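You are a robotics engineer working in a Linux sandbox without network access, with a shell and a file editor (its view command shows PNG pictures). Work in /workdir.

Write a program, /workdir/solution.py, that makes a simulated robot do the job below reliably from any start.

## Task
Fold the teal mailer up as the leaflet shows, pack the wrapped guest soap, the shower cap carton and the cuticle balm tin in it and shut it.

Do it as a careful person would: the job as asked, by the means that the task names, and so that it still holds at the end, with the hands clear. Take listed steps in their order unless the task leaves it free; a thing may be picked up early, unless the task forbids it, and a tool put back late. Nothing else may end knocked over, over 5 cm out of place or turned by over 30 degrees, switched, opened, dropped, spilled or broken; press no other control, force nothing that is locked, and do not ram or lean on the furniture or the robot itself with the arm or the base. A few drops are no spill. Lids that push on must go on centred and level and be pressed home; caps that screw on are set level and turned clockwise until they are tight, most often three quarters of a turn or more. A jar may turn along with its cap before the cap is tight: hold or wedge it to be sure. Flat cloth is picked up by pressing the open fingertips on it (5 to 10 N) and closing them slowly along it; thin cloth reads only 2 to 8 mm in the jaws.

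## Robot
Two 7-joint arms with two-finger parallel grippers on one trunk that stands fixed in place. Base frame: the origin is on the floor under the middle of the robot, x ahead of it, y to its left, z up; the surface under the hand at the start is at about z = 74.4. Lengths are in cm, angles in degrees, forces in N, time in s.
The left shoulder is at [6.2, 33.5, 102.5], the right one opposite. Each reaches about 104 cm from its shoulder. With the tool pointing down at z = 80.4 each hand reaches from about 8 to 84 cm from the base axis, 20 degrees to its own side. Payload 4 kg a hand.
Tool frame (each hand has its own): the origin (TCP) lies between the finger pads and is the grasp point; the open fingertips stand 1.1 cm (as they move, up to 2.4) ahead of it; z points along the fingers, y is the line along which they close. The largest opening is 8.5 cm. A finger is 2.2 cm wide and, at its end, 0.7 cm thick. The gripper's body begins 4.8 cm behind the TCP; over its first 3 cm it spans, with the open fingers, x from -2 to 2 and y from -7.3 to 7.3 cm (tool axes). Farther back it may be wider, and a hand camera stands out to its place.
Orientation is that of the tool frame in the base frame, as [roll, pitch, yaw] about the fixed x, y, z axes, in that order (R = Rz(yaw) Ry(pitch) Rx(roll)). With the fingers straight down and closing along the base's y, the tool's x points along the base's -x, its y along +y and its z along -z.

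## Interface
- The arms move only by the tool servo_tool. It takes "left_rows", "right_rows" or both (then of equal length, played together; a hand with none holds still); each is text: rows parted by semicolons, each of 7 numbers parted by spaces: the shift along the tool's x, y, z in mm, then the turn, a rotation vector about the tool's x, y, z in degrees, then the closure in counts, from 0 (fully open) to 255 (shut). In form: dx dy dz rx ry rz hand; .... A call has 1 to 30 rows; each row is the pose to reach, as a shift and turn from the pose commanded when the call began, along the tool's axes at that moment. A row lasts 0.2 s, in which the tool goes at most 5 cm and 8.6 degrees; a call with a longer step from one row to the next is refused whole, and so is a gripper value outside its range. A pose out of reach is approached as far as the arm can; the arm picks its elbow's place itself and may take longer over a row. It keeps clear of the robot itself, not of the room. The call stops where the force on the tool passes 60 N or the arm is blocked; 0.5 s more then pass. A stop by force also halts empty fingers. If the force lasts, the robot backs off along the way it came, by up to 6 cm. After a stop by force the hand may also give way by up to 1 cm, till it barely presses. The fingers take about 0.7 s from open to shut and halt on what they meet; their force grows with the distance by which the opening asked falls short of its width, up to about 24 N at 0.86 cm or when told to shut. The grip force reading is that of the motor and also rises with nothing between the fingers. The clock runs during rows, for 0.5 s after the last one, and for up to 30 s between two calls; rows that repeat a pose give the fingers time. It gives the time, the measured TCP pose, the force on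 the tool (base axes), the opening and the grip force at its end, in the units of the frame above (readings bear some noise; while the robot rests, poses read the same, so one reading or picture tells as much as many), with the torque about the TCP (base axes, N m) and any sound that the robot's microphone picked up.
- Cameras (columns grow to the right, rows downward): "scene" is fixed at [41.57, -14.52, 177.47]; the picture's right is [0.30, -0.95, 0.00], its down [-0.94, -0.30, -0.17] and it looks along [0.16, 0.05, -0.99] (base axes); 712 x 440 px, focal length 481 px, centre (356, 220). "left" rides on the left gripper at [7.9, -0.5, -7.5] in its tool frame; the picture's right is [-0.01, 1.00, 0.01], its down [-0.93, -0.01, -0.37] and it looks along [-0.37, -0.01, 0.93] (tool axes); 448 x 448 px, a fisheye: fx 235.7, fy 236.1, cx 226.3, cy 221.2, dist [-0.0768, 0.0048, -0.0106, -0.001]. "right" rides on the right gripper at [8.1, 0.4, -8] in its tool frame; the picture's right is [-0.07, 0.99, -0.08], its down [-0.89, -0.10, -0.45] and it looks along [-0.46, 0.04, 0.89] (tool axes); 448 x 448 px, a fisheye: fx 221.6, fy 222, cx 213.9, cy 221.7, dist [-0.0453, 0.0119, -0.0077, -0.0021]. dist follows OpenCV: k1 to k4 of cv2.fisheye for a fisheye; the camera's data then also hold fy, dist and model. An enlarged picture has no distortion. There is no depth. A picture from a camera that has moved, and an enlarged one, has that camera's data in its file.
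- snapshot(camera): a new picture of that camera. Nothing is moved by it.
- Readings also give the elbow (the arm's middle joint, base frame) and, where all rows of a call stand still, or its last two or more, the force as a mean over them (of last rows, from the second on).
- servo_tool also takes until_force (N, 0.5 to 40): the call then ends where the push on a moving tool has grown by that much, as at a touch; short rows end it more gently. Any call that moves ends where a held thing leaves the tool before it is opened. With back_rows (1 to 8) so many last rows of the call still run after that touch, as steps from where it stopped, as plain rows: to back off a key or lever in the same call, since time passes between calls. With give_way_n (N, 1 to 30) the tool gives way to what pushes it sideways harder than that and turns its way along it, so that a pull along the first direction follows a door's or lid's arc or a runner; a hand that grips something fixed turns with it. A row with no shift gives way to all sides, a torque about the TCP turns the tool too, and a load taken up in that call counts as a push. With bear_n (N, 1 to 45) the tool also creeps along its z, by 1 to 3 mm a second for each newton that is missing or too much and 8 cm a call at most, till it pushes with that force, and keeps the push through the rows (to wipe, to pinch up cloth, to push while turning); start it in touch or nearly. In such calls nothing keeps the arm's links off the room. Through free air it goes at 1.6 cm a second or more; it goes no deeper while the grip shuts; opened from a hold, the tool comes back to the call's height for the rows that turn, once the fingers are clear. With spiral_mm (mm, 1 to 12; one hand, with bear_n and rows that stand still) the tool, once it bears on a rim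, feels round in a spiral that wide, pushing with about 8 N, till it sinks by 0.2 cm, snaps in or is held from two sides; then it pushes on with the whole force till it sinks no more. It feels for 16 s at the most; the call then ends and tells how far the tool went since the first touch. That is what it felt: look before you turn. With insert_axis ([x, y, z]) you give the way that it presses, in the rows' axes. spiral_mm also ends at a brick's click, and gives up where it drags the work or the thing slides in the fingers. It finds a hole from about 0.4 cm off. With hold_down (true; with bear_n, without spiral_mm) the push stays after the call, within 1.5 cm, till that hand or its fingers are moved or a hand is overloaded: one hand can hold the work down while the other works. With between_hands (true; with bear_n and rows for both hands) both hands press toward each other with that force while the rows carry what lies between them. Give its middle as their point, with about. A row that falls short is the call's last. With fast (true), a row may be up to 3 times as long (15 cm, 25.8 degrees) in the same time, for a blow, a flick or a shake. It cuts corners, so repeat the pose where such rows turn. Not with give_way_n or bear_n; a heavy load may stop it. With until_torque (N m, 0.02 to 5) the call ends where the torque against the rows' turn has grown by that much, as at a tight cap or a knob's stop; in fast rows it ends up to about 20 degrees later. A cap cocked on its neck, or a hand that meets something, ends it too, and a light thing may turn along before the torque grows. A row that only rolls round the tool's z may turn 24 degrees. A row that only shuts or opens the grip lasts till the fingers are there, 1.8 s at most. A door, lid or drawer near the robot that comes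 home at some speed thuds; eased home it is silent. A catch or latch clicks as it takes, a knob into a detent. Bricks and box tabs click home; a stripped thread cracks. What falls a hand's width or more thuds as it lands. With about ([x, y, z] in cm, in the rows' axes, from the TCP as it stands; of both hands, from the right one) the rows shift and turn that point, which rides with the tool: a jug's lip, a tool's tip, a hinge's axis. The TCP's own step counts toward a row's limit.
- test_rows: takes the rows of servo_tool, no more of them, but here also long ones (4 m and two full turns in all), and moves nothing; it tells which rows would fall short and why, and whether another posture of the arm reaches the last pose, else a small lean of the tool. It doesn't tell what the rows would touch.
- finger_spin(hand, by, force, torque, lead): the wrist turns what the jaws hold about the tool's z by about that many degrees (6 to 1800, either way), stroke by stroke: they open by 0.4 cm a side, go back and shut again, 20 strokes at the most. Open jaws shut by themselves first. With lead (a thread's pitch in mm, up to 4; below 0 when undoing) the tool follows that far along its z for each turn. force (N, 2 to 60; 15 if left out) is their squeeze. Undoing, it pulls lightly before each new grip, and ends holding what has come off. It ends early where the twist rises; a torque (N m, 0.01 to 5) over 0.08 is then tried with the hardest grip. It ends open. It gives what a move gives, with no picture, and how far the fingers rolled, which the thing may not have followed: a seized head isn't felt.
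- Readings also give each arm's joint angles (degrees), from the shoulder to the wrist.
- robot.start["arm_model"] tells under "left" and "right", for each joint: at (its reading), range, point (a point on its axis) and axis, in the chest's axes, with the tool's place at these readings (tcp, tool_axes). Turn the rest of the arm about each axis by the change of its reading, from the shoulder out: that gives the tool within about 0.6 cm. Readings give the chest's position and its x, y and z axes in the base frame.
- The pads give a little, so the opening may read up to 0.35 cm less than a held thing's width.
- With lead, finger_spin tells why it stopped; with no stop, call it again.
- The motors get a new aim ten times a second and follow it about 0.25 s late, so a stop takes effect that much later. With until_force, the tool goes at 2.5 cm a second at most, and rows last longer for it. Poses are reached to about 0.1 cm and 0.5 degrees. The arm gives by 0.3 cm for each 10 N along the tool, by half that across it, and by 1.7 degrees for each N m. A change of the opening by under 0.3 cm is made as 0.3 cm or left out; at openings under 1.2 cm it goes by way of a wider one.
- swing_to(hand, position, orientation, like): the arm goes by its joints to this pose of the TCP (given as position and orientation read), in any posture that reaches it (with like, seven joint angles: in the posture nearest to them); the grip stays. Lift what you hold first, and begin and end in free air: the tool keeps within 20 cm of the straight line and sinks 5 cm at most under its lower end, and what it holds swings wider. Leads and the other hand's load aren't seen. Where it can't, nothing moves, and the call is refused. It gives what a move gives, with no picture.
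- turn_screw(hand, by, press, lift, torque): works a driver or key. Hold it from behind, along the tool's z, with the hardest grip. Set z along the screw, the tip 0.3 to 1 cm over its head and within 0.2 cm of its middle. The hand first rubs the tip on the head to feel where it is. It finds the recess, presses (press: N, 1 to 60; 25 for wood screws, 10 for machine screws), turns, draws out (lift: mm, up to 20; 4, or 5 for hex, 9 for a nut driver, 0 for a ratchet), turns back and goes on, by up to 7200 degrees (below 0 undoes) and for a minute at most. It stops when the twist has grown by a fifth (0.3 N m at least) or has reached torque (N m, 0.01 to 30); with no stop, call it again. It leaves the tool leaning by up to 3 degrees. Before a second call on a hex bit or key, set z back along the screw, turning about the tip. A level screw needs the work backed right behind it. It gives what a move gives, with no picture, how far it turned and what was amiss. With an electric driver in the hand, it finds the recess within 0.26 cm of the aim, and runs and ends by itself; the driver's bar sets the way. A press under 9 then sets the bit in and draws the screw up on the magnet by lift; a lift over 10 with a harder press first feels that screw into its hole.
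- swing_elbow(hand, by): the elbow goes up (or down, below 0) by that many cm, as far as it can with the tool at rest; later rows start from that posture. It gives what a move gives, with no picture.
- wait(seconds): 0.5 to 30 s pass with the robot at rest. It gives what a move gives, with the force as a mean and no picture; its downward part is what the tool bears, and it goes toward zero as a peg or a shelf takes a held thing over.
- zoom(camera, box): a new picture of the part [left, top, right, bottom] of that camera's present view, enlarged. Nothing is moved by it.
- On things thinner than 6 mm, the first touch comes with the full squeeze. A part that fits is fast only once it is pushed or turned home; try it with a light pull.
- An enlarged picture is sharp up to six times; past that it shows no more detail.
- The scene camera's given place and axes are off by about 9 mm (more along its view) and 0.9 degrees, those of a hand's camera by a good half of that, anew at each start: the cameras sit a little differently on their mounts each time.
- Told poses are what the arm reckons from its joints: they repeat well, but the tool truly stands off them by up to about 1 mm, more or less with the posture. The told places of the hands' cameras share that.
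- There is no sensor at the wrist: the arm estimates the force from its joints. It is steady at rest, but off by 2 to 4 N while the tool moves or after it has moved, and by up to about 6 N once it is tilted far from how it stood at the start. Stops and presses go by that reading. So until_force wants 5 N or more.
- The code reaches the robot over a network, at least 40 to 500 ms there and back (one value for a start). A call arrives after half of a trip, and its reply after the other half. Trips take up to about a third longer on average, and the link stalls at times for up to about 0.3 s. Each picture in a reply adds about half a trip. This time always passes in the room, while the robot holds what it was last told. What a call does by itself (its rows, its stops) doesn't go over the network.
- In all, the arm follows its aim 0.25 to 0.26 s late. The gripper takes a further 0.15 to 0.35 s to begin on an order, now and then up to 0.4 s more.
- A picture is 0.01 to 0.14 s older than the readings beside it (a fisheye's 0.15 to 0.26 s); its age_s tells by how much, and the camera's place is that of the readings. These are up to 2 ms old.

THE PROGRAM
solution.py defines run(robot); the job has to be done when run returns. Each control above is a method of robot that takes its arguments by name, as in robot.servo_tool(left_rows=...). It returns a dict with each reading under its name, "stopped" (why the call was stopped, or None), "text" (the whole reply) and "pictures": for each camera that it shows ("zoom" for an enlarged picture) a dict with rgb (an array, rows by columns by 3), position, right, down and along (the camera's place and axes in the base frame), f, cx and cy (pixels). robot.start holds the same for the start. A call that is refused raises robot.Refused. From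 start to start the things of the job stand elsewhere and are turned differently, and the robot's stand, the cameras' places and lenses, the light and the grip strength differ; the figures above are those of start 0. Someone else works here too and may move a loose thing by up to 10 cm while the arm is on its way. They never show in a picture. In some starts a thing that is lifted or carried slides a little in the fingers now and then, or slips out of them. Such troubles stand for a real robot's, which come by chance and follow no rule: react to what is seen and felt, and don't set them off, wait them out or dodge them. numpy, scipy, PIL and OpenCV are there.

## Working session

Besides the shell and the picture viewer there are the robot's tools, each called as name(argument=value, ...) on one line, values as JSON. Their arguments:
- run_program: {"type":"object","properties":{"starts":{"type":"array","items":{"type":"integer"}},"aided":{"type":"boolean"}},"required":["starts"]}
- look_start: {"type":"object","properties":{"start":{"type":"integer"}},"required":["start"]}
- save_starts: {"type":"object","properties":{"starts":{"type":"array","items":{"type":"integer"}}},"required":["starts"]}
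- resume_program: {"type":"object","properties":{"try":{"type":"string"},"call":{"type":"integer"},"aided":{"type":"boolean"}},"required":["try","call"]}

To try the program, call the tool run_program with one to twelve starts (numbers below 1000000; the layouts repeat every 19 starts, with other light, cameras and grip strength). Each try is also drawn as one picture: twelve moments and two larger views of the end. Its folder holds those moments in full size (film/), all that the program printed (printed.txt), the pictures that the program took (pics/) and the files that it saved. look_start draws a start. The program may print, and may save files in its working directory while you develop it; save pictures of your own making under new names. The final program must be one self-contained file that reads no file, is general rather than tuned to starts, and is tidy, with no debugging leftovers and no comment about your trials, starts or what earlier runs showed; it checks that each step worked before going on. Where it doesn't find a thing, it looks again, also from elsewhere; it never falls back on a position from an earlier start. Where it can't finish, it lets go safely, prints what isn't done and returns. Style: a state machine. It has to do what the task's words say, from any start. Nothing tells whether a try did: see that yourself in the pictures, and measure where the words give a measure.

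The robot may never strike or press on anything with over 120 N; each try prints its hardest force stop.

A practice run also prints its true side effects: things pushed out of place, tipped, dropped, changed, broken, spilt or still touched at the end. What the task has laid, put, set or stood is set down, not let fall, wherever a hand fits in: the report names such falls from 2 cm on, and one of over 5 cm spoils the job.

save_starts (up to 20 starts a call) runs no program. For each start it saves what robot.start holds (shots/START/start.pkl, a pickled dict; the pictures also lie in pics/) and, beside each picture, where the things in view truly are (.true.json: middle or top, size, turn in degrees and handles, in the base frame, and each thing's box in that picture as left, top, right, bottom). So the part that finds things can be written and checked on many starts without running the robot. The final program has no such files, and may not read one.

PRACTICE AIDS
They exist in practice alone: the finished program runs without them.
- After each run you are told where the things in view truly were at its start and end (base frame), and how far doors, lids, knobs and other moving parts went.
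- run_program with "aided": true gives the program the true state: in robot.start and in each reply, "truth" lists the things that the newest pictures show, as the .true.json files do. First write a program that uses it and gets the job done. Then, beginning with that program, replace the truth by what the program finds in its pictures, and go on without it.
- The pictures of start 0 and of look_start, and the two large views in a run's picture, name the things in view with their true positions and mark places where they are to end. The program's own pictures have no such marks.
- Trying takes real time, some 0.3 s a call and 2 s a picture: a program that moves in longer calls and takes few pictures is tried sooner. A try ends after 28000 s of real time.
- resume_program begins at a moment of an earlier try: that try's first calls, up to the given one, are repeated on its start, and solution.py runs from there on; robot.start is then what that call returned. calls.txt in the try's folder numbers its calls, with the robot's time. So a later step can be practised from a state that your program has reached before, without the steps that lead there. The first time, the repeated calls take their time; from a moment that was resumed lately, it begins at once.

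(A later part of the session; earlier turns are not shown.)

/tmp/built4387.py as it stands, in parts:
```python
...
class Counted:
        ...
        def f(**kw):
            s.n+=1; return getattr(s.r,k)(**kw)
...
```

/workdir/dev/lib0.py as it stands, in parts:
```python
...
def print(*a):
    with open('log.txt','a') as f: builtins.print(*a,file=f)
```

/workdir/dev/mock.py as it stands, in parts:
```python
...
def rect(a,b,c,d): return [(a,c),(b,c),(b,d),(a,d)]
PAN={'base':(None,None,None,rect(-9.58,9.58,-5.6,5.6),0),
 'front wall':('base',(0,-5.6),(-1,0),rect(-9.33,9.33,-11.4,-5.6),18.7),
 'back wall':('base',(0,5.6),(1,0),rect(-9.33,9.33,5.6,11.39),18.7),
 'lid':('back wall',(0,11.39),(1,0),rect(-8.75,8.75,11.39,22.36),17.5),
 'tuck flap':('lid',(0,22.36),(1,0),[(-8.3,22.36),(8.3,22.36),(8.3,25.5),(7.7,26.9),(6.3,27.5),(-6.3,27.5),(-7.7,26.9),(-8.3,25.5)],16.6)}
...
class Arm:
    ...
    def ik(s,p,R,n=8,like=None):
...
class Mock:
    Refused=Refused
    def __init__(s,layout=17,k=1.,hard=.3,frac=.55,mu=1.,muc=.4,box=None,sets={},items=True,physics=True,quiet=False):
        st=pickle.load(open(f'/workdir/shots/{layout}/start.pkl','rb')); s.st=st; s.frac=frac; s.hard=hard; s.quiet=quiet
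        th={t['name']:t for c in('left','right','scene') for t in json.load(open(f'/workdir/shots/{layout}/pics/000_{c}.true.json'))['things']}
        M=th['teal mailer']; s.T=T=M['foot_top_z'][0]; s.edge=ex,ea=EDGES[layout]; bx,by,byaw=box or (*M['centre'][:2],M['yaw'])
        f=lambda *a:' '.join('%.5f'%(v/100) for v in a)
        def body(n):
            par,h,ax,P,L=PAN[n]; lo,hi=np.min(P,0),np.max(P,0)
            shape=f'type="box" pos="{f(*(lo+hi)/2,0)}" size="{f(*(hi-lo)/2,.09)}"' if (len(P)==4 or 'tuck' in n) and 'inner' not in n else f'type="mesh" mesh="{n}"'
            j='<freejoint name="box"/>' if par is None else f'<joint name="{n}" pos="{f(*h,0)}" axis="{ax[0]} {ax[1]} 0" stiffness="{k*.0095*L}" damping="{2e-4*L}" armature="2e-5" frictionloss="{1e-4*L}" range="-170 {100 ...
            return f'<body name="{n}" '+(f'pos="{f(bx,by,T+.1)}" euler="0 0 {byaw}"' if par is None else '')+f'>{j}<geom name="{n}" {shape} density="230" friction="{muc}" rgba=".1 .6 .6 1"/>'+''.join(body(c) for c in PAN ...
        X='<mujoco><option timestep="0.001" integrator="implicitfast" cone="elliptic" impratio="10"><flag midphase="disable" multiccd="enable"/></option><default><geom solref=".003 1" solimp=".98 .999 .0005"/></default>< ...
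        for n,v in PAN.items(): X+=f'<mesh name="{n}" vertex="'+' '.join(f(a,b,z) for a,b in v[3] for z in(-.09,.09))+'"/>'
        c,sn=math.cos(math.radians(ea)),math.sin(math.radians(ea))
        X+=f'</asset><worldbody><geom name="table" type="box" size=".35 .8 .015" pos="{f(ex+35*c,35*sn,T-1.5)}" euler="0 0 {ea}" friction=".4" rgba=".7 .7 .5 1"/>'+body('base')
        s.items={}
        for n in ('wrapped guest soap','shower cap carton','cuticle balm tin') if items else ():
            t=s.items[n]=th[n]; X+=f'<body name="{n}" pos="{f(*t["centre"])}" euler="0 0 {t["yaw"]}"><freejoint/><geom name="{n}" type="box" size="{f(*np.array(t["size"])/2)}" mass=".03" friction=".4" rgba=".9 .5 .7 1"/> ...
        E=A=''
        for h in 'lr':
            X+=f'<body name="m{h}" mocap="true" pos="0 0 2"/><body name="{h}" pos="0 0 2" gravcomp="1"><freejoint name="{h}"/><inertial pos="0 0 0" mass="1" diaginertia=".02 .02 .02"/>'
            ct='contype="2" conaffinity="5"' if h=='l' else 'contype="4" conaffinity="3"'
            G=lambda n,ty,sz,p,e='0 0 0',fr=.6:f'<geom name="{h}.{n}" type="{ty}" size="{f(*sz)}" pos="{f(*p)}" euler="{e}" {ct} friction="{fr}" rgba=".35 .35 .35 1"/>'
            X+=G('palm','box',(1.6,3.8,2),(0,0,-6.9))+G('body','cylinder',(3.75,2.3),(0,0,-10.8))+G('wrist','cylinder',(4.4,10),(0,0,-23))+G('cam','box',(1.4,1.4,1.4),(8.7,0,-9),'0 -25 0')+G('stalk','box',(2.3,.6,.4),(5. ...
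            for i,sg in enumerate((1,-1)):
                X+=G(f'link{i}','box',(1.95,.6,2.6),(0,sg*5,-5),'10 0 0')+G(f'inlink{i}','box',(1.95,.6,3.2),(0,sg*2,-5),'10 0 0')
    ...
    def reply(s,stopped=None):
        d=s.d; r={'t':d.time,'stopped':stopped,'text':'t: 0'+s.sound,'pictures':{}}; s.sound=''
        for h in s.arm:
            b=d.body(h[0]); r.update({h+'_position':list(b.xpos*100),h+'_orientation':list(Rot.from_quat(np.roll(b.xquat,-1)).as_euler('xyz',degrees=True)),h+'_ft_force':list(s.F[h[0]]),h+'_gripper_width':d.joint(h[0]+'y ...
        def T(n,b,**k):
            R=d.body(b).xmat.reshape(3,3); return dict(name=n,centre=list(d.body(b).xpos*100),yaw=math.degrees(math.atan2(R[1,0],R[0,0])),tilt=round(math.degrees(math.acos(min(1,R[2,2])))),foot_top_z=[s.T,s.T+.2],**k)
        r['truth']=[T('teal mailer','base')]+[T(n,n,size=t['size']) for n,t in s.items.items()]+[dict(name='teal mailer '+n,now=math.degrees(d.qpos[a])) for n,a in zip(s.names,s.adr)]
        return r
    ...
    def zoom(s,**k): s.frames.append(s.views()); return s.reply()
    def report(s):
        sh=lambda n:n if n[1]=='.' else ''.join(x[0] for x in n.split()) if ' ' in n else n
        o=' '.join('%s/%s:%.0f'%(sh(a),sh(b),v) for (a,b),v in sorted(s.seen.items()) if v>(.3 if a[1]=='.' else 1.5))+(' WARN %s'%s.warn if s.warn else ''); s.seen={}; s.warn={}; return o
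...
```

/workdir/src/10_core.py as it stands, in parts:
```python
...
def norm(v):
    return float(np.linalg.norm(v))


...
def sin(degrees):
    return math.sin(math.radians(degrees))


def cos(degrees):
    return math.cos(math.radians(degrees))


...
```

View /workdir/dev/leaf.png

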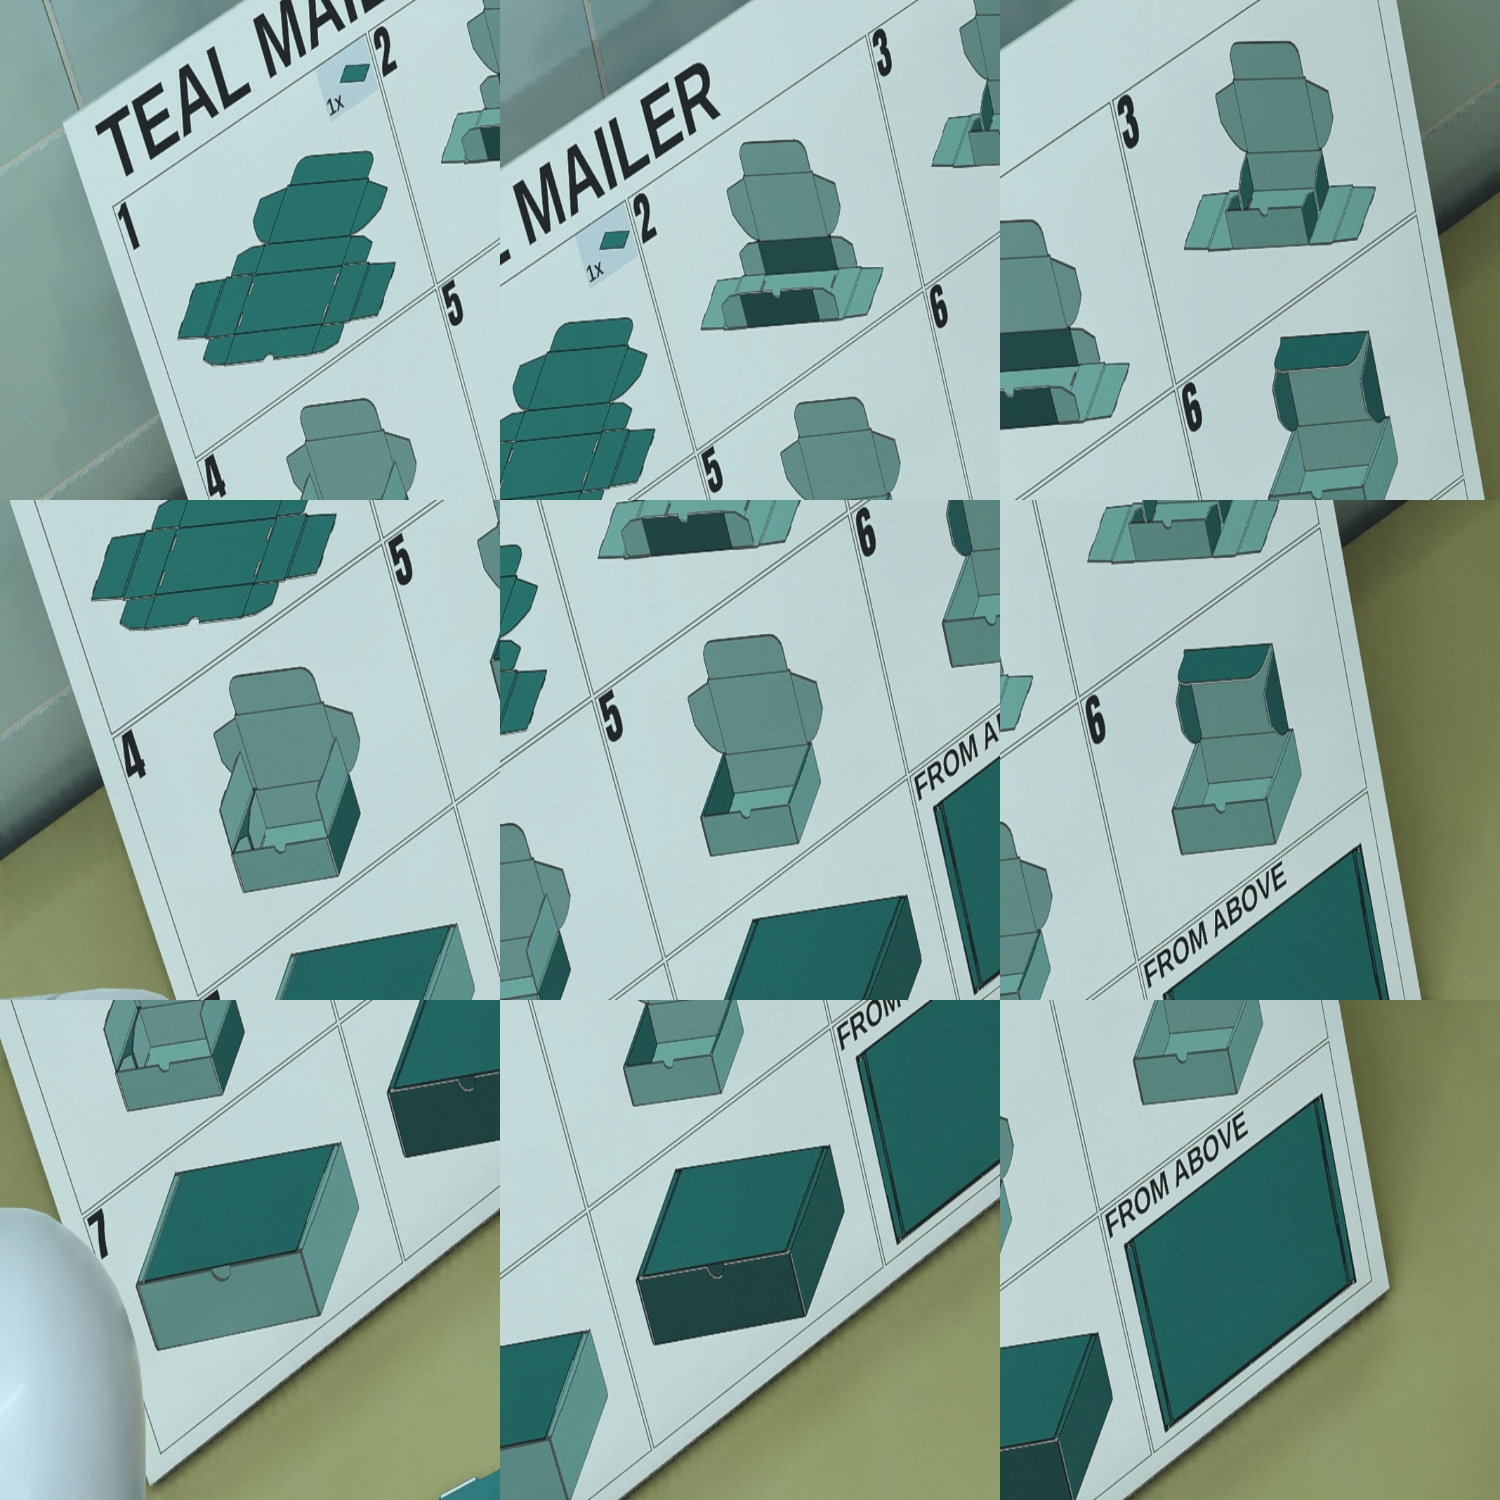

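```bash
cd /workdir; python - <<'EOF'
s=open('dev/mock.py').read()
s=s.replace("""<geom name="{n}" type="box" size="{f(*np.array(t["size"])/2)}" mass=".03\"""","""<geom name="{n}" type="{"cylinder" if "tin" in n else "box"}" size="{f(*np.array(t["size"])[1 if "tin" in n else 0:]/2)}" mass=".03\"""")
s=s.replace("    def report(s):","""    def snapshot(s,camera):
        m,d=s.m,s.d; p=dict(s.st['pictures'][camera]); H,W=p['rgb'].shape[:2]; A=np.column_stack([p[k] for k in('right','down','along')]); c=p['position']
        if camera!='scene':
            R0=Rot.from_euler('xyz',s.st[camera+'_orientation'],degrees=True).as_matrix(); b=d.body(camera[0]); Q=b.xmat.reshape(3,3)@R0.T
            A=Q@A; c=b.xpos*100+Q@(c-s.st[camera+'_position']); p.update(position=c,right=A[:,0],down=A[:,1],along=A[:,2],dist=np.zeros(4),fy=p['f'])
        e=np.random.RandomState(len(camera)+s.seed).randn(6)*(.5 if camera=='scene' else .28); c=c+A@e[:3]; A=A@Rot.from_rotvec(e[3:],degrees=True).as_matrix()
        y,x=np.mgrid[:H,:W]; x=(x-p['cx'])/p['f']; y=(y-p['cy'])/p['f']; r=np.hypot(x,y)+1e-9
        ray=(np.dstack([x,y,x*0+1])/np.hypot(r,1)[...,None] if camera=='scene' else np.dstack([x*np.sin(r)/r,y*np.sin(r)/r,np.cos(r)]))@A.T
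        def proj(P):
            q=(P-c)@A; r=np.hypot(q[:,0],q[:,1])+1e-9; k=1/q[:,2] if camera=='scene' else np.arctan2(r,q[:,2])/r
            return np.c_[p['cx']+p['f']*k*q[:,0],p['cy']+p['f']*k*q[:,1]]
        t=(s.T-c[2])/np.minimum(ray[...,2],-1e-6); P=c+ray*t[...,None]; ex,ea=s.edge; ea=math.radians(ea); dep=(P[...,0]-ex)*math.cos(ea)+P[...,1]*math.sin(ea)
        im=np.zeros((H,W,3),np.uint8)+np.uint8((95,92,85)); im[(dep>0)&(dep<45)&(abs(P[...,1])<66)]=(165,160,115); zb=np.full((H,W),1e9)
        def face(V,col):
            n=np.cross(V[1]-V[0],V[2]-V[1]); D=np.vstack([np.linspace(a,b,6,endpoint=False) for a,b in zip(V,np.roll(V,-1,0))]); q=proj(D)
            x0,y0=np.maximum(q.min(0)-1,0).astype(int); x1,y1=np.minimum(q.max(0)+2,(W,H)).astype(int)
            if x1<=x0 or y1<=y0: return
            R=ray[y0:y1,x0:x1]; t=((V[0]-c)@n)/(R@n+1e-12); P=c+R*t[...,None]; k=(t>0)&(t<zb[y0:y1,x0:x1])
            for a,b in zip(V,np.roll(V,-1,0)): k&=(P-a)@np.cross(n,b-a)>=0
            zb[y0:y1,x0:x1][k]=t[k]; im[y0:y1,x0:x1][k]=col
        def prism(P,z0,z1,R,o,col):
            lo,hi=(np.c_[P,np.full(len(P),z)]@R.T+o for z in(z0,z1)); face(lo,col); face(hi,col)
            for i in range(len(P)): face(np.array([lo[i-1],lo[i],hi[i],hi[i-1]]),col)
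        circ=np.c_[np.cos(np.arange(12)*.5236),np.sin(np.arange(12)*.5236)]; sq=np.array(rect(-1,1,-1,1))
        for n,v in PAN.items(): b=d.body(n); prism(np.array(v[3]),-.09,.09,b.xmat.reshape(3,3),b.xpos*100,(45,120,105))
        for n,t in s.items.items():
            b=d.body(n); z=np.array(t['size'])/2; R,o=b.xmat.reshape(3,3),b.xpos*100
            prism((circ if 'tin' in n else sq)*z[:2],-z[2],z[2],R,o,(140,190,135) if 'carton' in n else (215,210,165))
            if 'carton' not in n: prism(circ*1.6 if 'tin' in n else sq*(1.25,z[1]+.01),-z[2]-.01,z[2]+.01,R,o,(215,140,120) if 'tin' in n else (110,105,130))
        for g in range(m.ngeom):
            n=m.geom(g).name
            if n[1]=='.' and not(n[0]==camera[0] and n[2:5] in('cam','sta','mod','wri','bod','plu')):
                z=m.geom_size[g]*100; box=m.geom_type[g]==6; h=z[2 if box else 1]; prism(sq*z[:2] if box else circ*z[0],-h,h,d.geom_xmat[g].reshape(3,3),d.geom_xpos[g]*100,(30,30,28))
        if camera=='scene':
            for a in s.arm.values():
                for P in getattr(a,'line',[]): cv2.circle(im,tuple(int(v) for v in proj(P[None])[0]),int(5*p['f']/np.linalg.norm(P-c)),(205,205,195),-1)
        p['rgb']=im; s.shots.append(im); r=s.reply(); r['pictures']={camera:p}; return r
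    def report(s):""")
s=s.replace("physics=True,quiet=False):","physics=True,quiet=False,seed=0):\n        s.seed=seed+layout*10; s.shots=[]")
open('dev/mock.py','w').write(s)
s=open('dev/M').read()
s=s.replace("G['log']=log","G['log']=log; G['PICS']='N' in os.environ")
s=s.replace("        if 'WARN' in c: print(t.split('#')[0],c[c.index('WARN'):])","        if 'WARN' in c or 'SETBACK' in t or t.startswith(('shut','aside')): print(t.split('|')[0]+(t[t.index('|M'):] if t.startswith('shut') else ''),c[c.index('WARN'):] if 'WARN' in c else '')")
open('dev/M','w').write(s)
EOF
time dev/M all.py "layout=17,muc=.27" | dev/F | head -80
```

```text
== survey #0
seen T [51.9  2.8 74.9] 0.9918781725888325 {'left': 3.013203170780222e-11, 'right': 0.0}
T 74.77 [35.8  0.  74.8] -4 {'scene': array([-0.4,  0.1,  0.6,  0.3, -0.9,  0. ]), 'left': array([ 0.1,  0. , -0.2, -0.1, -0.1,  0. ]), 'right': array([-0.1,  0.2,  0.5,  0.1, -0.6,  0. ])}  >> l.pad0/base:4 l.pad1/base:4
fit #23 t=21 r=8 [51.9 2.8 74.8] -97.1 match 0.99 |M[-0. -0. 0.1] 0.1
== make_room #23
fit #30 t=24 r=8 [51.9 2.8 74.8] -97.0 match 1.00 |M[-0. -0. 0.1] 0.0
  item wrapped [ 64.2 -23.4] 36 score 0.34 err [ 0. -0.] 1
  item shower  [ 40.6 -25.8] 152 score 0.25 err [0.1 0.1] -1
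  item cuticle [47.4 33.4] 38 score 0.33 err [0.  0.1] -8
aside cuticle balm tin [57.  33.  74.8]
  item cuticle [47.4 33.4] 42 score 0.31 err [0.  0.1] -4
  item cuticle [47.4 33.4] -14 score 0.31 err [0.  0.1] -60
gripped #39 t=32 |l[-29.8 -8.2 0.5] F[0 0 0] w3.69 |r[32.1 -1. 24.6] F[0 0 0] w0.00 |M[-0. -0. 0.1] 0 0  >> l.pad0/cbt:22 l.pad1/cbt:22
== make_room #44  >> l.pad0/cbt:22 l.pad1/cbt:22
fit #50 t=41 r=13 [51.9 2.8 74.8] -97.0 match 1.00 |M[-0. -0. 0.1] 0.0
  item wrapped [ 64.2 -23.4] 36 score 0.34 err [ 0. -0.] 1
  item shower  [ 40.6 -25.8] 152 score 0.25 err [0.1 0.1] -1
  item cuticle [57. 33.] 21 score 0.33 err [-0.  0.] -25
aside shower cap carton [ 58.  -41.   74.8]
  item shower  [ 40.6 -26. ] 152 score 0.28 err [ 0.1 -0.1] -1
  item shower  [ 40.6 -26. ] 153 score 0.28 err [ 0.1 -0.1] -0
gripped #59 t=51 |l[-25.4 -8.1 24.6] F[0 0 0] w5.00 |r[30. -7.7 0.5] F[0 0 0] w3.59 |M[-0. -0. 0.1] 0 0  >> r.pad0/scc:24 r.pad1/scc:24
== make_room #64  >> r.pad0/scc:24 r.pad1/scc:24
fit #70 t=61 r=17 [51.9 2.8 74.8] -97.0 match 1.00 |M[-0. -0. 0.1] 0.0
  item wrapped [ 64.2 -23.4] 36 score 0.34 err [ 0. -0.] 1
  item shower  [ 57.8 -40.6] 151 score 0.22 err [-0.1  0.3] -2
  item cuticle [57. 33.] 21 score 0.33 err [-0.  0.] -25
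aside wrapped guest soap [ 65.  -36.   74.8]
  item wrapped [ 64.2 -23.4] 35 score 0.37 err [ 0. -0.] 0
  item wrapped [ 64.2 -23.4] 35 score 0.38 err [ 0. -0.] 0
gripped #79 t=70 |l[-25.4 -8.1 24.6] F[0 0 0] w5.00 |r[24.5 15.4 0.6] F[0 0 0] w4.49 |M[-0. -0. 0.1] 0 0  >> r.pad0/wgs:24 r.pad1/wgs:24
== make_room #84  >> r.pad0/wgs:24 r.pad1/wgs:24
fit #90 t=79 r=21 [52. 2.8 74.8] -97.0 match 1.00 |M[-0. -0.1 0.1] 0.0
  item wrapped [ 65.  -35.8] 37 score 0.27 err [-0.   0.2] 1
  item shower  [ 57.8 -40.6] 151 score 0.22 err [-0.1  0.3] -2
  item cuticle [57. 33.] 21 score 0.33 err [-0.  0.] -25
== slide_to_edge #90
fit #96 t=80 r=23 [52. 2.8 74.8] -97.0 match 1.00 |M[-0. -0.1 0.1] 0.0
slid #101 t=91 |l[-17.7 -0.9 10.2] F[0 0 0] w0.00 |r[ 8.4 13.7 10.2] F[0 0 0] w0.00 |M[0.3 0.2 0.1] -3 0  >> l.pad0/liw:9 l.pad1/liw:8 r.pad0/lid:11 r.pad1/lid:10
== slide_to_edge #108
fit #112 t=95 r=27 [ 43. -11. 74.8] -141.6 match 0.96 |M[-0. -0. 0.1] 0.1
== raise_front_wall #112
over #117 t=104 |l[ 6.5 -13. 0.5] F[0 0 0] w0.00[ 17 54 -17 141 39 -47 27] |r[1. 3. 0.6] F[ 0 0 22] w7.00[ -6 51 -25 101 -4 43 -60] |M[-0. -0. 0.1] 0 0  >> r.pad0/base:11 r.pad1/base:11
up #119 t=110 |l[ 7.2 -2.9 3.4] F[ 0 -2 0] w0.00[ 18 50 -26 124 43 -27 12] |r[1. 3. 0.6] F[ 0 0 22] w7.00[ -6 51 -25 101 -4 43 -60] |M[-0. -0. 0.1] 0 0 fw=136  >> l.pad1/fw:3 r.pad0/base:13 r.pad1/base:12
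free #121 t=115 |l[ 6. -12. 9.] F[0 0 0] w0.00 |r[1. 3. 8.6] F[0 0 0] w7.00 |M[-0. -0. 0.1] 0 0 fw=67  >> l.pad1/fw:2 r.pad0/base:11 r.pad1/base:11
fit #128 t=118 r=30 [ 43. -11. 74.8] -141.6 match 0.95 front=67 |M[-0. -0. 0.1] 0.1 fw=67
== raise_back_wall #128
back over #134 t=135 |l[-4.1 14.3 10.4] F[1 0 1] w0.17 |r[ 6.5 20.5 0.5] F[ 0 0 14] w0.00 |M[0. 9.9 3.7] -0 141 bw=141 fw=-50 rfe=-3  >> l.pad0/fw:26 l.pad1/fw:24 r.pad0/lid:14 r.plug/rfe:0
back up #137 t=141 |l[-4.2 -6.7 3.1] F[0 0 0] w0.17 |r[28. 10. 12.] F[0 0 0] w0.00 |M[-0. 0. 0.1] -0 0 bw=56 fw=69 l=-2  >> l.pad0/fw:24 l.pad1/fw:24 r.pad0/lid:14
fit #143 t=145 r=33 [51. 0.1 74.8] -90.1 match 0.81 back=55 |M[0. 0. 0.1] -0.0 bw=57 fw=85 l=-2  >> l.pad0/fw:25 l.pad1/fw:24
== turn_ears_in #147  >> l.pad0/fw:24 l.pad1/fw:24 r.pad0/fw:24 r.pad1/fw:24
back ear #150 t=159 |l[5.6 7.2 2.3] F[1 0 1] w0.01 |r[-4.2 -5.6 3.3] F[-1 0 1] w0.17 |M[-0.1 0.1 0.2] -0 0 bw=32 fw=89 l=-3  >> l.pad0/lbe:1 l.pad1/lbe:2 r.pad0/fw:24 r.pad1/fw:24 WARN {'l:j7': 175.0}
front ear #152 t=167 |l[ 5.8 -3.8 2.7] F[1 1 0] w0.00 |r[-4.2 -5.6 3.3] F[-1 0 0] w0.17 |M[-0.1 0. 0.2] 0 0 bw=58 fw=89 l=-2  >> l.pad0/lfe:1 l.pad1/lbe:1 l.pad1/lfe:1 r.pad0/fw:25 r.pad1/fw:24 WARN {'l:j7': 174.6}
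ears #153 t=168 |l[14.5 -3.6 10.2] F[0 0 0] w0.00 |r[-4.2 -5.6 3.3] F[0 0 0] w0.17 |M[-0. -0. 0.2] 0 0 bw=58 fw=89 l=-2  >> l.pad0/lfe:1 r.pad0/fw:24 r.pad1/fw:25
fit #158 t=171 r=36 [51. 0. 74.8] -89.9 match 0.76 back=56 |M[0. 0. 0.2] 0.1 bw=58 fw=89 l=-2  >> r.pad0/fw:24 r.pad1/fw:24
== turn_ears_in #162  >> l.pad0/fw:24 l.pad1/fw:24 r.pad0/fw:24 r.pad1/fw:25
back ear #165 t=185 |l[-4.2 -5.6 3.3] F[-1 0 1] w0.17 |r[5.6 7.2 2.3] F[1 0 1] w0.01 |M[-0.1 0.1 0.2] 0 1 bw=32 fw=89 l=-3  >> l.pad0/fw:24 l.pad1/fw:24 r.pad0/rbe:1 r.pad1/rbe:1 WARN {'r:j7': 175.0}
front ear #167 t=192 |l[-4.2 -5.6 3.3] F[-1 0 0] w0.17 |r[ 5.8 -3.8 2.7] F[1 1 0] w0.00 |M[-0. 0. 0.2] -0 1 bw=58 fw=89 l=-2  >> l.pad0/fw:24 l.pad1/fw:25 r.pad0/rbe:1 r.pad0/rfe:1 r.pad1/rfe:1 WARN {'r:j7': 174.6}
ears #168 t=194 |l[-4.2 -5.6 3.3] F[0 0 0] w0.17 |r[14.5 -3.6 10.2] F[0 0 0] w0.00 |M[ 0.1 -0. 0.2] -0 1 bw=58 fw=89 l=-2  >> l.pad0/fw:25 l.pad1/fw:24 r.pad1/rfe:1
fit #173 t=196 r=39 [51. -0. 74.8] -90.2 match 0.89 back=56 |M[0. 0. 0.2] -0.1 bw=58 fw=89 l=-2  >> l.pad0/fw:24 l.pad1/fw:24
== roll_first_side #173
under #175 t=201 |l[-5.7 -6.7 4.7] F[-2 0 0] w0.17 |r[17.3 -0.5 6.2] F[2 0 0] w0.00 |M[-0.8 -0. 3.3] -0 19 bw=59 fw=69 l=-2 riw=-21 rwt=-13  >> l.pad0/fw:24 l.pad1/fw:24 r.knee1/riw:4
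raised #176 t=204 |l[-4.2 -6.7 3.1] F[0 0 1] w0.17 |r[10.2 -0.5 9.3] F[0 0 0] w0.00 |M[-0. -0. 0.2] 0 1 bw=58 fw=69 l=-2 riw=-3  >> l.pad0/fw:24 l.pad1/fw:24 r.inlink1/riw:0 r.knee1/riw:2 r.pad1/riw:1
upright #180 t=216 |l[8.3 1.9 6.8] F[1 0 0] w8.50 |r[-4.2 -5.6 3.3] F[-1 0 0] w0.17 |M[-0.1 0.1 0.2] -0 1 bw=92 fw=89 llw=9 l=4 riw=-12 rwt=-6  >> l.inlink1/llw:1 l.pad0/fw:24 l.pad1/fw:24 l.palm/llw:5 r.pad0/fw:24 r.pad1/fw:24 r.pad1/riw:0
held #182 t=218 |l[8.3 2. 6.1] F[0 1 9] w8.49 |r[-4.2 -5.6 3.3] F[ 0 0 -1] w0.17 |M[-0.1 0. 0.2] -1 0 bw=91 fw=91 llw=4 l=2 riw=-12 rwt=-6  >> l.inlink1/llw:1 l.pad0/lfe:8 r.pad0/fw:24 r.pad1/fw:24
raised #184 t=225 |l[-8.3 2. 6. ] F[0 1 6] w8.49 |r[10.2 -0.5 9.3] F[1 0 0] w0.00 |M[ 0.2 -0.1 0.2] -1 1 bw=90 fw=92 llw=5 l=2 riw=-2  >> l.inlink1/llw:1 l.pad0/lfe:8 lfe/low:2 r.inlink1/riw:1 r.pad1/riw:1
rolled #185 t=231 |l[-8.3 2. 5.9] F[-1 1 5] w8.50 |r[ 8.9 -0.5 3.4] F[0 0 2] w1.86 |M[ 0.1 -0.2 0.1] -1 0 bw=89 fw=92 llw=5 l=2  >> l.inlink1/llw:3 l.pad0/lfe:7 lfe/low:2 r.pad0/row:7 r.pad1/riw:2
  ! sound: a click
squeezed #186 t=234 |l[-8.3 2. 5.9] F[-1 0 5] w8.50 |r[9.3 0. 1.3] F[-1 0 2] w0.62 |M[-0.1 -0.2 0.1] -1 0 bw=89 fw=92 llw=7 l=2  >> base/rfe:2 base/riw:6 l.inlink1/llw:1 l.pad0/lfe:7 r.pad0/row:25 r.pad1/riw:25 rbe/riw:3 rfe/riw:3
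side #187 t=236 |l[-8.3 2. 5.9] F[0 1 4] w8.50 |r[ 9.4 -3.5 8.4] F[0 0 0] w3.00 |M[-0. -0.3 0.1] -1 0 bw=90 fw=92 llw=5 l=2  >> l.inlink1/llw:1 l.pad0/lfe:5 r.pad0/row:4 r.pad1/riw:5
fit #192 t=239 r=43 [50.8 0. 74.8] -91.4 match 0.67 |M[-0. -0. 0.1] -0.1 bw=90 fw=92 llw=5 l=2  >> l.inlink1/llw:1 l.pad0/lfe:4 WARN {'r:j5': 175.0}
== roll_second_side #192
under #196 t=249 |l[17.2 -0.5 6.2] F[0 0 0] w0.00 |r[-5.7 -5.9 4.9] F[0 0 0] w0.17 |M[-0.6 0. 3.3] 0 19 bw=83 fw=84  >> l.inlink1/llw:2 l.pad0/lfe:5 r.pad0/fw:24 r.pad1/fw:24
raised #197 t=251 |l[10.2 -0.5 9.3] F[0 0 0] w0.00 |r[-4.2 -5.9 3.3] F[0 0 0] w0.17 |M[0. 0. 0.1] 0 0 bw=83 fw=84  >> l.inlink0/liw:0 l.pad0/liw:1 r.pad0/fw:24 r.pad1/fw:24
rolled #199 t=259 |l[ 8.9 -0.5 3.4] F[0 0 1] w1.85 |r[-4.2 -5.6 3.3] F[0 0 0] w0.17 |M[-0. 0. 0.1] -0 0 bw=84 fw=90  >> l.pad0/liw:1 l.pad1/low:3 lbe/lwt:2 r.pad0/fw:24 r.pad1/fw:24 WARN {'l:j5': 173.1}
  ! sound: a click
squeezed #200 t=261 |l[9.4 0. 1.2] F[1 0 1] w0.62 |r[-4.2 -5.6 3.3] F[0 1 0] w0.17 |M[-0. 0.1 0.1] -0 0 bw=83 fw=90  >> l.pad0/liw:27 l.pad1/low:25 lbe/liw:3 lbe/lwt:2 lfe/liw:3 r.pad0/fw:25 r.pad1/fw:24 WARN {'l:j5': 173.4}
side #201 t=263 |l[ 9.4 -3.5 8.4] F[0 0 0] w3.00 |r[-4.2 -5.6 3.3] F[0 0 0] w0.17 |M[-0. 0.1 0.1] -0 0 bw=83 fw=89  >> l.pad0/liw:4 l.pad1/low:4 r.pad0/fw:24 r.pad1/fw:24 WARN {'l:j5': 173.1}
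== square_up #203  >> r.pad0/fw:24 r.pad1/fw:24 WARN {'l:j5': 175.0}
== pack #205  >> r.pad0/fw:24 r.pad1/fw:24
real	1m9.993s
user	1m9.742s
sys	0m0.149s
```

```bash
cd /workdir; dev/M all.py "layout=17,muc=.27,quiet=1" > /tmp/m.txt; tail -n +81 /tmp/m.txt | dev/F | cut -c1-250; sed -i "s/^LIKES=.*/LIKES={'up':[-17,18,-7,95,-20,72,88],'mid':[-37,24,-42,95,-3,68,70],'out':[-57,38,-77,93,17,71,51]}/" dev/K; dev/K | cut -c1-220
```

```text
fit |M[-0. -0. 0.1] 0.0 bw=83 fw=83
  item wrapped [ 65.  -35.8] 36 score 0.28 err [-0.   0.2] 1
  item shower  [ 57.8 -40.6] 151 score 0.22 err [-0.1  0.3] -2
  item cuticle [57. 33.] -37 score 0.32 err [-0.  0.] -83
  item wrapped [ 65. -36.] 36 score 0.38 err [-0.  0.] 0
  item wrapped [ 65. -36.] 36 score 0.38 err [-0.  0.] 0
gripped |M[-0. -0. 0.1] 0 0 bw=83 fw=83  >> r.pad0/wgs:24 r.pad1/wgs:24
set down |M[-0. -0. 0.1] 0 0 bw=83 fw=83 wra[-0. -0.6 1.1] -5  >> r.pad0/wgs:24 r.pad1/wgs:24
pushed |M[-0. -0. 0.1] 0 0 bw=83 fw=83 wra[ 5.2 -0.8 1.1] -5  >> base/wgs:2 r.pad1/wgs:1
  item wrapped [56.2 -5. ] 174 score 0.34 err [-0.   0.2] -1
== pack #232
fit |M[-0. -0. 0.1] 0.0 bw=83 fw=83
  item shower  [ 57.8 -40.6] 151 score 0.22 err [-0.1  0.3] -2
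  item cuticle [57. 33.] -37 score 0.32 err [-0.  0.] -83
  item shower  [ 58. -41.] 152 score 0.28 err [ 0.1 -0.1] -1
  item shower  [ 58. -41.] 152 score 0.28 err [ 0.1 -0.1] -0
gripped |M[-0. -0. 0.1] 0 0 bw=83 fw=83  >> r.pad0/scc:24 r.pad1/scc:24
set down |M[-0. -0. 0.1] 0 0 bw=83 fw=83 wra[ 5.4 -0.8 1.1] -5 sho[ 0. -0.5 1.1] -5  >> r.pad0/scc:24 r.pad1/scc:24
pushed |M[-0. -0. 0.1] 0 0 bw=83 fw=83 wra[ 5.4 -0.8 1.1] -5 sho[ 0. -0.5 1.1] -5  >> base/wgs:10 r.pad0/wgs:5 r.pad1/wgs:5
  item shower  [56.4  0. ] -5 score 0.27 err [-0.1  0. ] 0
== pack #259
fit |M[-0. -0. 0.1] 0.0 bw=83 fw=83
  item cuticle [57. 33.] -37 score 0.32 err [-0.  0.] -83
  item cuticle [57. 33.] 43 score 0.31 err [-0.  0.] -3
  item cuticle [57. 33.] 44 score 0.31 err [-0.  0.] -2
gripped |M[-0. -0. 0.1] 0 0 bw=83 fw=83  >> l.pad0/cbt:22 l.pad1/cbt:22
set down |M[-0. -0. 0.1] 0 0 bw=83 fw=83 wra[ 5.4 -0.8 1.1] -5 sho[ 0. -0.5 1.1] -5 cut[-0. -0.7 2.7] 81  >> base/scc:8 cbt/scc:8 l.pad0/cbt:23 l.pad1/cbt:23
  item cuticle [57.  0.] -43 score 0.33 err [ 0.7 -0. ] 56
== pack #282
== fold_lid #282
fit |M[-0. -0. 0.1] 0.0 bw=83 fw=83
wings taken |M[-0. 0.2 0.1] -0 0 bw=85 fw=83 l=2  >> base/wgs:2 l.pad0/llw:24 l.pad1/llw:24 r.pad0/rlw:26 r.pad1/rlw:25
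wings in |M[0. 0.5 0.1] 0 0 bw=88 fw=83 llw=98 l=47 rlw=98  >> base/scc:2 l.pad0/llw:25 l.pad1/llw:28 r.pad0/rlw:27 r.pad1/rlw:26
released |M[-0. 0.9 0.1] 0 0 bw=92 fw=83 llw=98 l=43 rlw=88  >> l.pad0/llw:26 l.pad1/llw:27 lfe/lwt:2 r.pad0/rlw:1 WARN {'r:j7': 174.1}
tuck taken |M[-0. 0.9 0.1] 0 0 bw=92 fw=83 llw=97 l=43 rlw=88  >> base/scc:2 l.link0/tf:2 l.pad0/llw:37 l.pad1/llw:38 lfe/lwt:2 r.pad0/tf:24 r.pad1/tf:24 WARN {'r:j5': 174.0}
released |M[0. 0.8 0.1] 0 0 bw=92 fw=83 llw=87 l=43 rlw=87  >> l.pad1/llw:1 lfe/lwt:2 r.pad0/tf:24 r.pad1/tf:24 WARN {'l:j7': 174.2}
rim |M[0. 0.8 0.1] 0 0 bw=92 fw=83 llw=88 l=43 rlw=87  >> l.pad0/lwt:5 l.pad1/lwt:6 r.pad0/tf:24 r.pad1/tf:24 WARN {'l:j5': 173.9}
tuck bent |M[0. 0.8 0.1] 0 0 bw=91 fw=83 llw=88 l=42 rlw=87 tf=94  >> l.pad0/lwt:5 l.pad1/lwt:6 lfe/lwt:2 r.pad0/tf:24 r.pad1/tf:24
tuck free |M[0. 0.8 0.1] 0 0 bw=92 fw=83 llw=88 l=46 rlw=88 tf=46  >> l.pad0/lwt:5 l.pad1/lwt:6 lfe/lwt:3 r.pad0/tf:24 r.pad1/tf:24
tuck under |M[0.1 0.8 0.1] 0 0 bw=83 fw=83 llw=89 l=62 rlw=88 tf=104  >> l.pad0/lwt:5 l.pad1/lwt:6 lbe/lwt:2 lfe/lwt:3 r.pad0/tf:2 r.pad1/lid:1
tuck in |M[0.1 0.8 0.1] 0 0 bw=83 fw=83 llw=89 l=78 rlw=88 tf=101  >> l.pad0/lwt:5 l.pad1/lwt:5 lbe/lwt:2 lfe/lwt:3 r.pad0/tf:2
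half |M[0.1 0.8 0.1] 0 0 bw=85 fw=83 llw=89 l=83 rlw=88 tf=89  >> l.pad0/lwt:5 l.pad1/lwt:5 lbe/lwt:2 lfe/lwt:4 r.pad0/tf:2 r.pad1/lid:2
pressed |M[0.1 0.8 0.1] 0 0 bw=86 fw=83 llw=88 l=95 rlw=88 tf=83  >> l.pad0/lwt:5 l.pad1/lwt:5 lfe/lwt:4 r.pad1/lid:2
shut |M[0.1 0.8 0.1] 0 0 bw=86 fw=83 llw=88 l=95 rlw=88 tf=83 wra[ 4.1 -0.1 1.1] -3 sho[-0.8 0.1 1.1] -1 cut[-0.8 0.1 2.7] 84  >> l.pad0/lwt:3 l.pad1/lwt:4 lfe/lwt:3 r.pad1/lid:1
fit |M[-0. -0. 0.1] 0.1 bw=86 fw=83 llw=88 l=95 rlw=88 tf=83
The mailer is folded, packed and shut.
l seen T [51.9  2.8 74.9] 0.9918781725888325 {'left': 3.013203170780222e-11, 'right': 0.0} .. T 74.77 [35.8  0.  74.8] -4 {'scene': array([-0.4,  0.1,  0.6,  0.3, -0.9,  0. ]), 'left': array([ 0.1,  0. , -0.2, -0.1, -0.1
r seen T [51.9  2.8 74.9] 0.9918781725888325 {'left': 3.013203170780222e-11, 'right': 0.0} .. seen T [51.9  2.8 74.9] 0.9918781725888325 {'left': 3.013203170780222e-11, 'right': 0.0} up sp82 j6:34 y22-36 z139 | mid sp79 
l item cuticle [47.4 33.4] 42 score 0.31 err [0.  0.1] -4 .. == make_room up sp37 j6:45 y32-37 z132 | mid sp35 j6:46 y38-44 z131 | out sp26 j6:42 y44-54 z128
r item shower  [ 40.6 -26. ] 152 score 0.28 err [ 0.1 -0.1] -1 .. == make_room up sp68 j6:46 y27-39 z131 | mid sp63 j6:45 y31-47 z131 | out sp53 j6:43 y35-55 z129
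r item wrapped [ 64.2 -23.4] 35 score 0.37 err [ 0. -0.] 0 .. == make_room up sp36 j6:45 y26-37 z127 | mid sp34 j6:46 y33-44 z126 | out sp26 j6:42 y39-53 z124
l slid .. slid up sp23 j6:44 y15-37 z127 | mid sp21 j6:45 y21-44 z126 | out sp19 j6:40 y25-53 z124
r slid .. slid up sp52 j6:43 y17-36 z122 | mid sp50 j6:42 y22-44 z122 | out sp41 j6:38 y26-53 z119
l over .. free up sp23 j6:40 y11-37 z115 | mid sp24 j6:44 y14-44 z121 | out sp22 j6:44 y18-54 z124
r over .. free up sp62 j6:41 y24-37 z131 | mid sp61 j6:42 y31-44 z131 | out sp52 j6:41 y37-54 z129
l back over .. fit up sp30 j7:28 y26-42 z126 | mid sp14 j6:47 y31-46 z125 | out sp25 j6:41 y22-58 z117
r back over .. back up up sp55 j6:44 y29-41 z123 | mid sp53 j6:47 y36-49 z122 | out sp43 j6:46 y42-56 z118
r == turn_ears_in .. back ear up sp14 j6:44 y32-37 z134 | mid sp13 j6:47 y36-44 z132 | out sp10 j6:42 y40-55 z128
l back ear .. ears up sp35 j7:0 y20-52 z118 | mid sp34 j6:45 y27-61 z112 | out sp24 j2:35 y26-67 z102
l == turn_ears_in .. side up sp93 j5:0 y11-63 z116 E13.2 | mid sp71 j6:0 y32-71 z105 E2.1 | out sp89 j7:0 y15-73 z96 E10.2
r back ear .. ears up sp35 j7:0 y20-52 z118 | mid sp34 j6:45 y27-61 z112 | out sp24 j2:35 y26-67 z102
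r under .. side up sp89 j5:0 y10-61 z126 E16.9 | mid sp91 j7:0 y36-72 z78 E8.2 | out sp83 j6:0 y24-73 z106 E3.7
r under .. == pack up sp14 j6:44 y32-53 z123 | mid sp13 j6:47 y36-54 z122 | out sp10 j6:45 y39-55 z121
l item cuticle [57. 33.] 43 score 0.31 err [-0.  0.] -3 .. item cuticle [57.  0.] -43 score 0.33 err [ 0.7 -0. ] 56 up sp38 j6:41 y22-39 z125 | mid sp37 j6:36 y26-46 z122 | out sp39 j6:30 y28-54 z117
r item wrapped [ 65. -36.] 36 score 0.38 err [-0.  0.] 0 .. item wrapped [56.2 -5. ] 174 score 0.34 err [-0.   0.2] -1 up sp54 j7:35 y18-39 z123 | mid sp52 j6:36 y22-45 z120 | out sp53 j6:30 y24-54 z116
r item shower  [ 58. -41.] 152 score 0.28 err [ 0.1 -0.1] -1 .. item shower  [56.4  0. ] -5 score 0.27 err [-0.1  0. ] 0 up sp55 j7:38 y22-40 z124 | mid sp53 j6:35 y26-47 z120 | out sp55 j6:29 y28-54 z116
l wings taken .. released up sp26 j6:26 y5-38 z129 | mid sp34 j5:7 y2-43 z127 | out sp34 j7:1 y16-52 z124
r wings taken .. released up sp26 j6:26 y5-38 z129 | mid sp34 j5:7 y2-43 z127 | out sp34 j7:1 y16-52 z124
r tuck taken .. tuck free up sp66 j6:34 y34-49 z113 | mid sp62 j2:33 y41-63 z101 | out sp54 j2:11 y48-70 z85
l rim .. shut up sp18 j6:45 y30-37 z132 | mid sp16 j6:47 y37-45 z130 | out sp12 j6:41 y43-55 z125
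r tuck under .. pressed up sp82 j6:25 y7-37 z125 | mid sp79 j6:28 y11-45 z126 | out sp67 j7:12 y14-55 z125
```

```bash
cd /workdir; cat dev/e3.py dev/e6.py; grep -n "swing" -A22 solution.py | sed -n 1,40p; grep -n "arms.swing" solution.py; sed -i "s/c\['tags'\].append(k.strip())/c['tags'].append(k.strip()[:14])/" dev/K
```

```text
def run(robot):
    j,A,F,T=begin(robot); table=true_table(T); table=Frame(table.origin+X*.4,.01)
    for h in HANDS: A.swing(h,Pose((46,34*OUTWARD[h],98),attitude(-45*OUTWARD[h])),ELBOW_OUT)
    G,fr=edge_place(table); goto(j,table,G,1.5,6); ot=OTHER[fr]
    lift_front_wall(A,j.box,fr)
    A.move(ot,Pose((50,30*OUTWARD[ot],T+15),attitude(0)))
    take_wall(A,j.box,fr,68); dbg(j,'taken',joints=True)
    j.box=B=work_place(table,-90)
    A.move(fr,wall_grip(B,fr,70).raised(.2),wall_grip(B,fr,70),step=2.5); dbg(j,'moved',joints=True)
    crease_back_wall(A,B,fr)
    j.box=B=Frame((51,0,T),-90); A.move(fr,wall_grip(B,fr,80).raised(.1),wall_grip(B,fr,80),step=2.5)
    fold_ears(A,B,ot)
    take_wall(A,B,ot,90); leave_wall(A,fr); dbg(j,'swapped')
    fold_ears(A,B,fr)
    first_side(A,B,fr)
    second_side(A,B,ot)
def run(robot):
    j,A,F,T=begin(robot); B=F
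    for h in HANDS: A.swing(h,Pose((46,34*OUTWARD[h],98),attitude(-45*OUTWARD[h])),ELBOW_OUT)
    dbg(j,'s')
    fold_wings(A,B); crease_tuck(A,B,'right'); tuck_in(A,B,'right')
228:    def swing(self, hand, pose, posture):
229-        orientation = Rotation.from_matrix(pose.axes).as_euler('xyz', degrees=True)
230-        pose = pose.opened(self.aim[hand].width)
231:        self.reading = self.robot.swing_to(hand=hand, position=pose.tcp.tolist(),
232-                                           orientation=orientation.tolist(), like=posture)
233-        dbg_reply(self.reading)  #D
234-        self.aim[hand] = self.measured(hand).opened(pose.width)
235-
236-    def park(self, hand, posture=ELBOW_UP):
237-        """Takes the hand aside and gives its arm a fresh posture, as elbow and wrist wander with use."""
238-        spot = vec(46, 34 * OUTWARD[hand], 98)
239-        tilt, heading = self.aim[hand].tilt_and_heading(hand)
240-        heading += 0.5 * OUTWARD[hand] * self.reading[hand + '_joint angles'][6]
241-        self.move(hand, Pose(spot, rotation(tilt * 0.3) @ attitude(heading), self.aim[hand].width))
242:        self.swing(hand, Pose(spot, attitude(-45 * OUTWARD[hand])), posture)
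243-
244-    def press(self, paths, force):
245-        """Sets the fingertips down at the end of each path and keeps them pushing straight down."""
246-        self.together({hand: path[:-1] + [path[-1].raised(h) for h in (2, 0.7, 0.5)] for hand, path in paths.items()})
247-        self.settle({hand: path[-1] for hand, path in paths.items()}, force)
248-
249-    def settle(self, spots, force):
250-        """From just above its spot, each hand bears down with that force and without a sideways push."""
251-        unloaded = {hand: self.force(hand) for hand in spots}
252-        self.together({hand: [spot.raised(-0.035 * force)] for hand, spot in spots.items()}, step=0.5)
253-        for _ in range(6):
254-            excess = {hand: self.force(hand) - unloaded[hand] - Z * force for hand in spots}
255-            if all(abs(e[2]) < 0.25 * force and norm(e[:2]) < 0.1 * force + 1 for e in excess.values()):
256-                break
257-            self.together({hand: [self.aim[hand].shifted(np.clip(e * self.COMPLIANCE, -0.8, 0.8))]
258-                           for hand, e in excess.items()}, step=0.5)
259-        for hand, spot in spots.items():
260-            self.preload[hand] = self.aim[hand].tip - self.measured(hand).tip
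261-            if (self.force(hand) - unloaded[hand])[2] < 0.4 * force:
262-                raise Setback('the fingertips found nothing to press on')
263-
264-    def letting_go(self, hand, lift=2.0):
```

```bash
cd /workdir; sed -i "s/    print(h\[0\],t\[0\]/    print(n,h[0],t[0]/" dev/K; dev/K | grep -E "side" | cut -c1-200; n=$(dev/K | grep "r under .. side" | cut -d' ' -f1); dev/KK right $n "[-17,18,-7,95,-20,72,88]" 6 | cut -c1-60
```

```text
17 l == turn_ears_i .. side up sp93 j5:0 y11-63 z116 E13.2 | mid sp71 j6:0 y32-71 z105 E2.1 | out sp89 j7:0 y15-73 z96 E10.2
19 r under .. side up sp89 j5:0 y10-61 z126 E16.9 | mid sp91 j7:0 y36-72 z78 E8.2 | out sp83 j6:0 y24-73 z106 E3.7
fit 
```

```bash
cd /workdir; cat > dev/KK <<'EOF'
#!/usr/bin/env python3
import sys,pickle,os; sys.path.insert(0,'/workdir/dev')
import mock,numpy as np
st=pickle.load(open('/workdir/shots/17/start.pkl','rb')); tr=pickle.load(open('/tmp/track.pkl','rb'))
N,like,every=int(sys.argv[1]),eval(sys.argv[2],dict(up=[-17,18,-7,95,-20,72,88],mid=[-37,24,-42,95,-3,68,70],out=[-57,38,-77,93,17,71,51])),int(sys.argv[3]); n=i=0; H=None
for h,k,p,R in tr:
    if k=='swing':
        n+=1
        if h==H: break
        if n==N: H=h; a=mock.Arm(st['arm_model'][H],np.array(st['chest position'])); a.q=np.radians(like); a.ik(p,R.as_matrix(),60,np.radians(like))
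    elif H and h is None: print(k[:20])
    elif H and h==H:
        a.ik(p,R.as_matrix(),14); i+=1
        if i%every==0: print(*np.round(np.degrees(a.q)).astype(int),'|',*np.round(a.pts[3]).astype(int))
EOF
dev/KK 19 up 7; echo; dev/KK 17 up 12 | tail -32
```

```text
fit 
== roll_first_side 
-29 25 -6 118 -57 55 85 | 21 -42 141
-37 52 -9 125 -85 59 99 | 32 -53 129
under 
-27 47 -14 132 -104 50 108 | 33 -47 131
raised 
-14 42 -16 135 -122 43 112 | 33 -40 134
-32 35 -12 130 -87 47 91 | 26 -46 137
-13 29 -15 124 -68 32 104 | 26 -38 139
6 34 -13 112 -39 32 106 | 29 -31 137
7 40 -16 112 -42 25 109 | 33 -30 135
upright 
held 
5 30 -11 111 -37 37 105 | 27 -32 139
-16 28 -13 125 -70 35 102 | 25 -39 140
-31 40 -11 130 -91 47 98 | 29 -47 135
-18 43 -16 134 -117 43 113 | 33 -43 133
raised 
-12 44 -17 135 -126 44 115 | 34 -40 133
-9 47 -15 134 -130 46 119 | 36 -38 131
17 35 -5 130 -153 21 125 | 29 -26 137
57 37 25 118 -167 -8 128 | 20 -12 136
rolled 
56 40 24 118 -167 -4 128 | 22 -11 135
55 41 24 119 -167 -2 128 | 22 -11 134
  ! sound: a click
squeezed 
63 29 29 122 -167 -12 128 | 16 -15 139
side 
-54 53 -106 102 -137 -76 175 | 25 -61 128

ears 
fit 
== roll_first_side 
-6 45 -41 128 -32 -12 108 | 35 37 133
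under 
-6 46 -44 131 -30 -20 106 | 36 37 132
raised 
4 42 -21 112 -34 23 102 | 34 32 134
-34 68 -32 83 -41 64 134 | 38 55 118
upright 
held 
raised 
rolled 
  ! sound: a click
squeezed 
side 
fit 
== roll_second_side 
-30 71 -38 98 -49 45 144 | 40 54 117
-44 50 -26 115 -64 51 102 | 29 56 129
under 
-40 52 -30 130 -99 38 107 | 31 55 128
raised 
-21 46 -27 133 -127 36 121 | 34 44 132
0 40 -18 132 -148 28 129 | 33 34 135
57 37 25 119 -173 -5 136 | 21 12 136
rolled 
54 41 24 120 -173 -1 136 | 23 11 134
  ! sound: a click
squeezed 
side 
-9 11 -18 101 -175 -61 147 | 14 35 144
```

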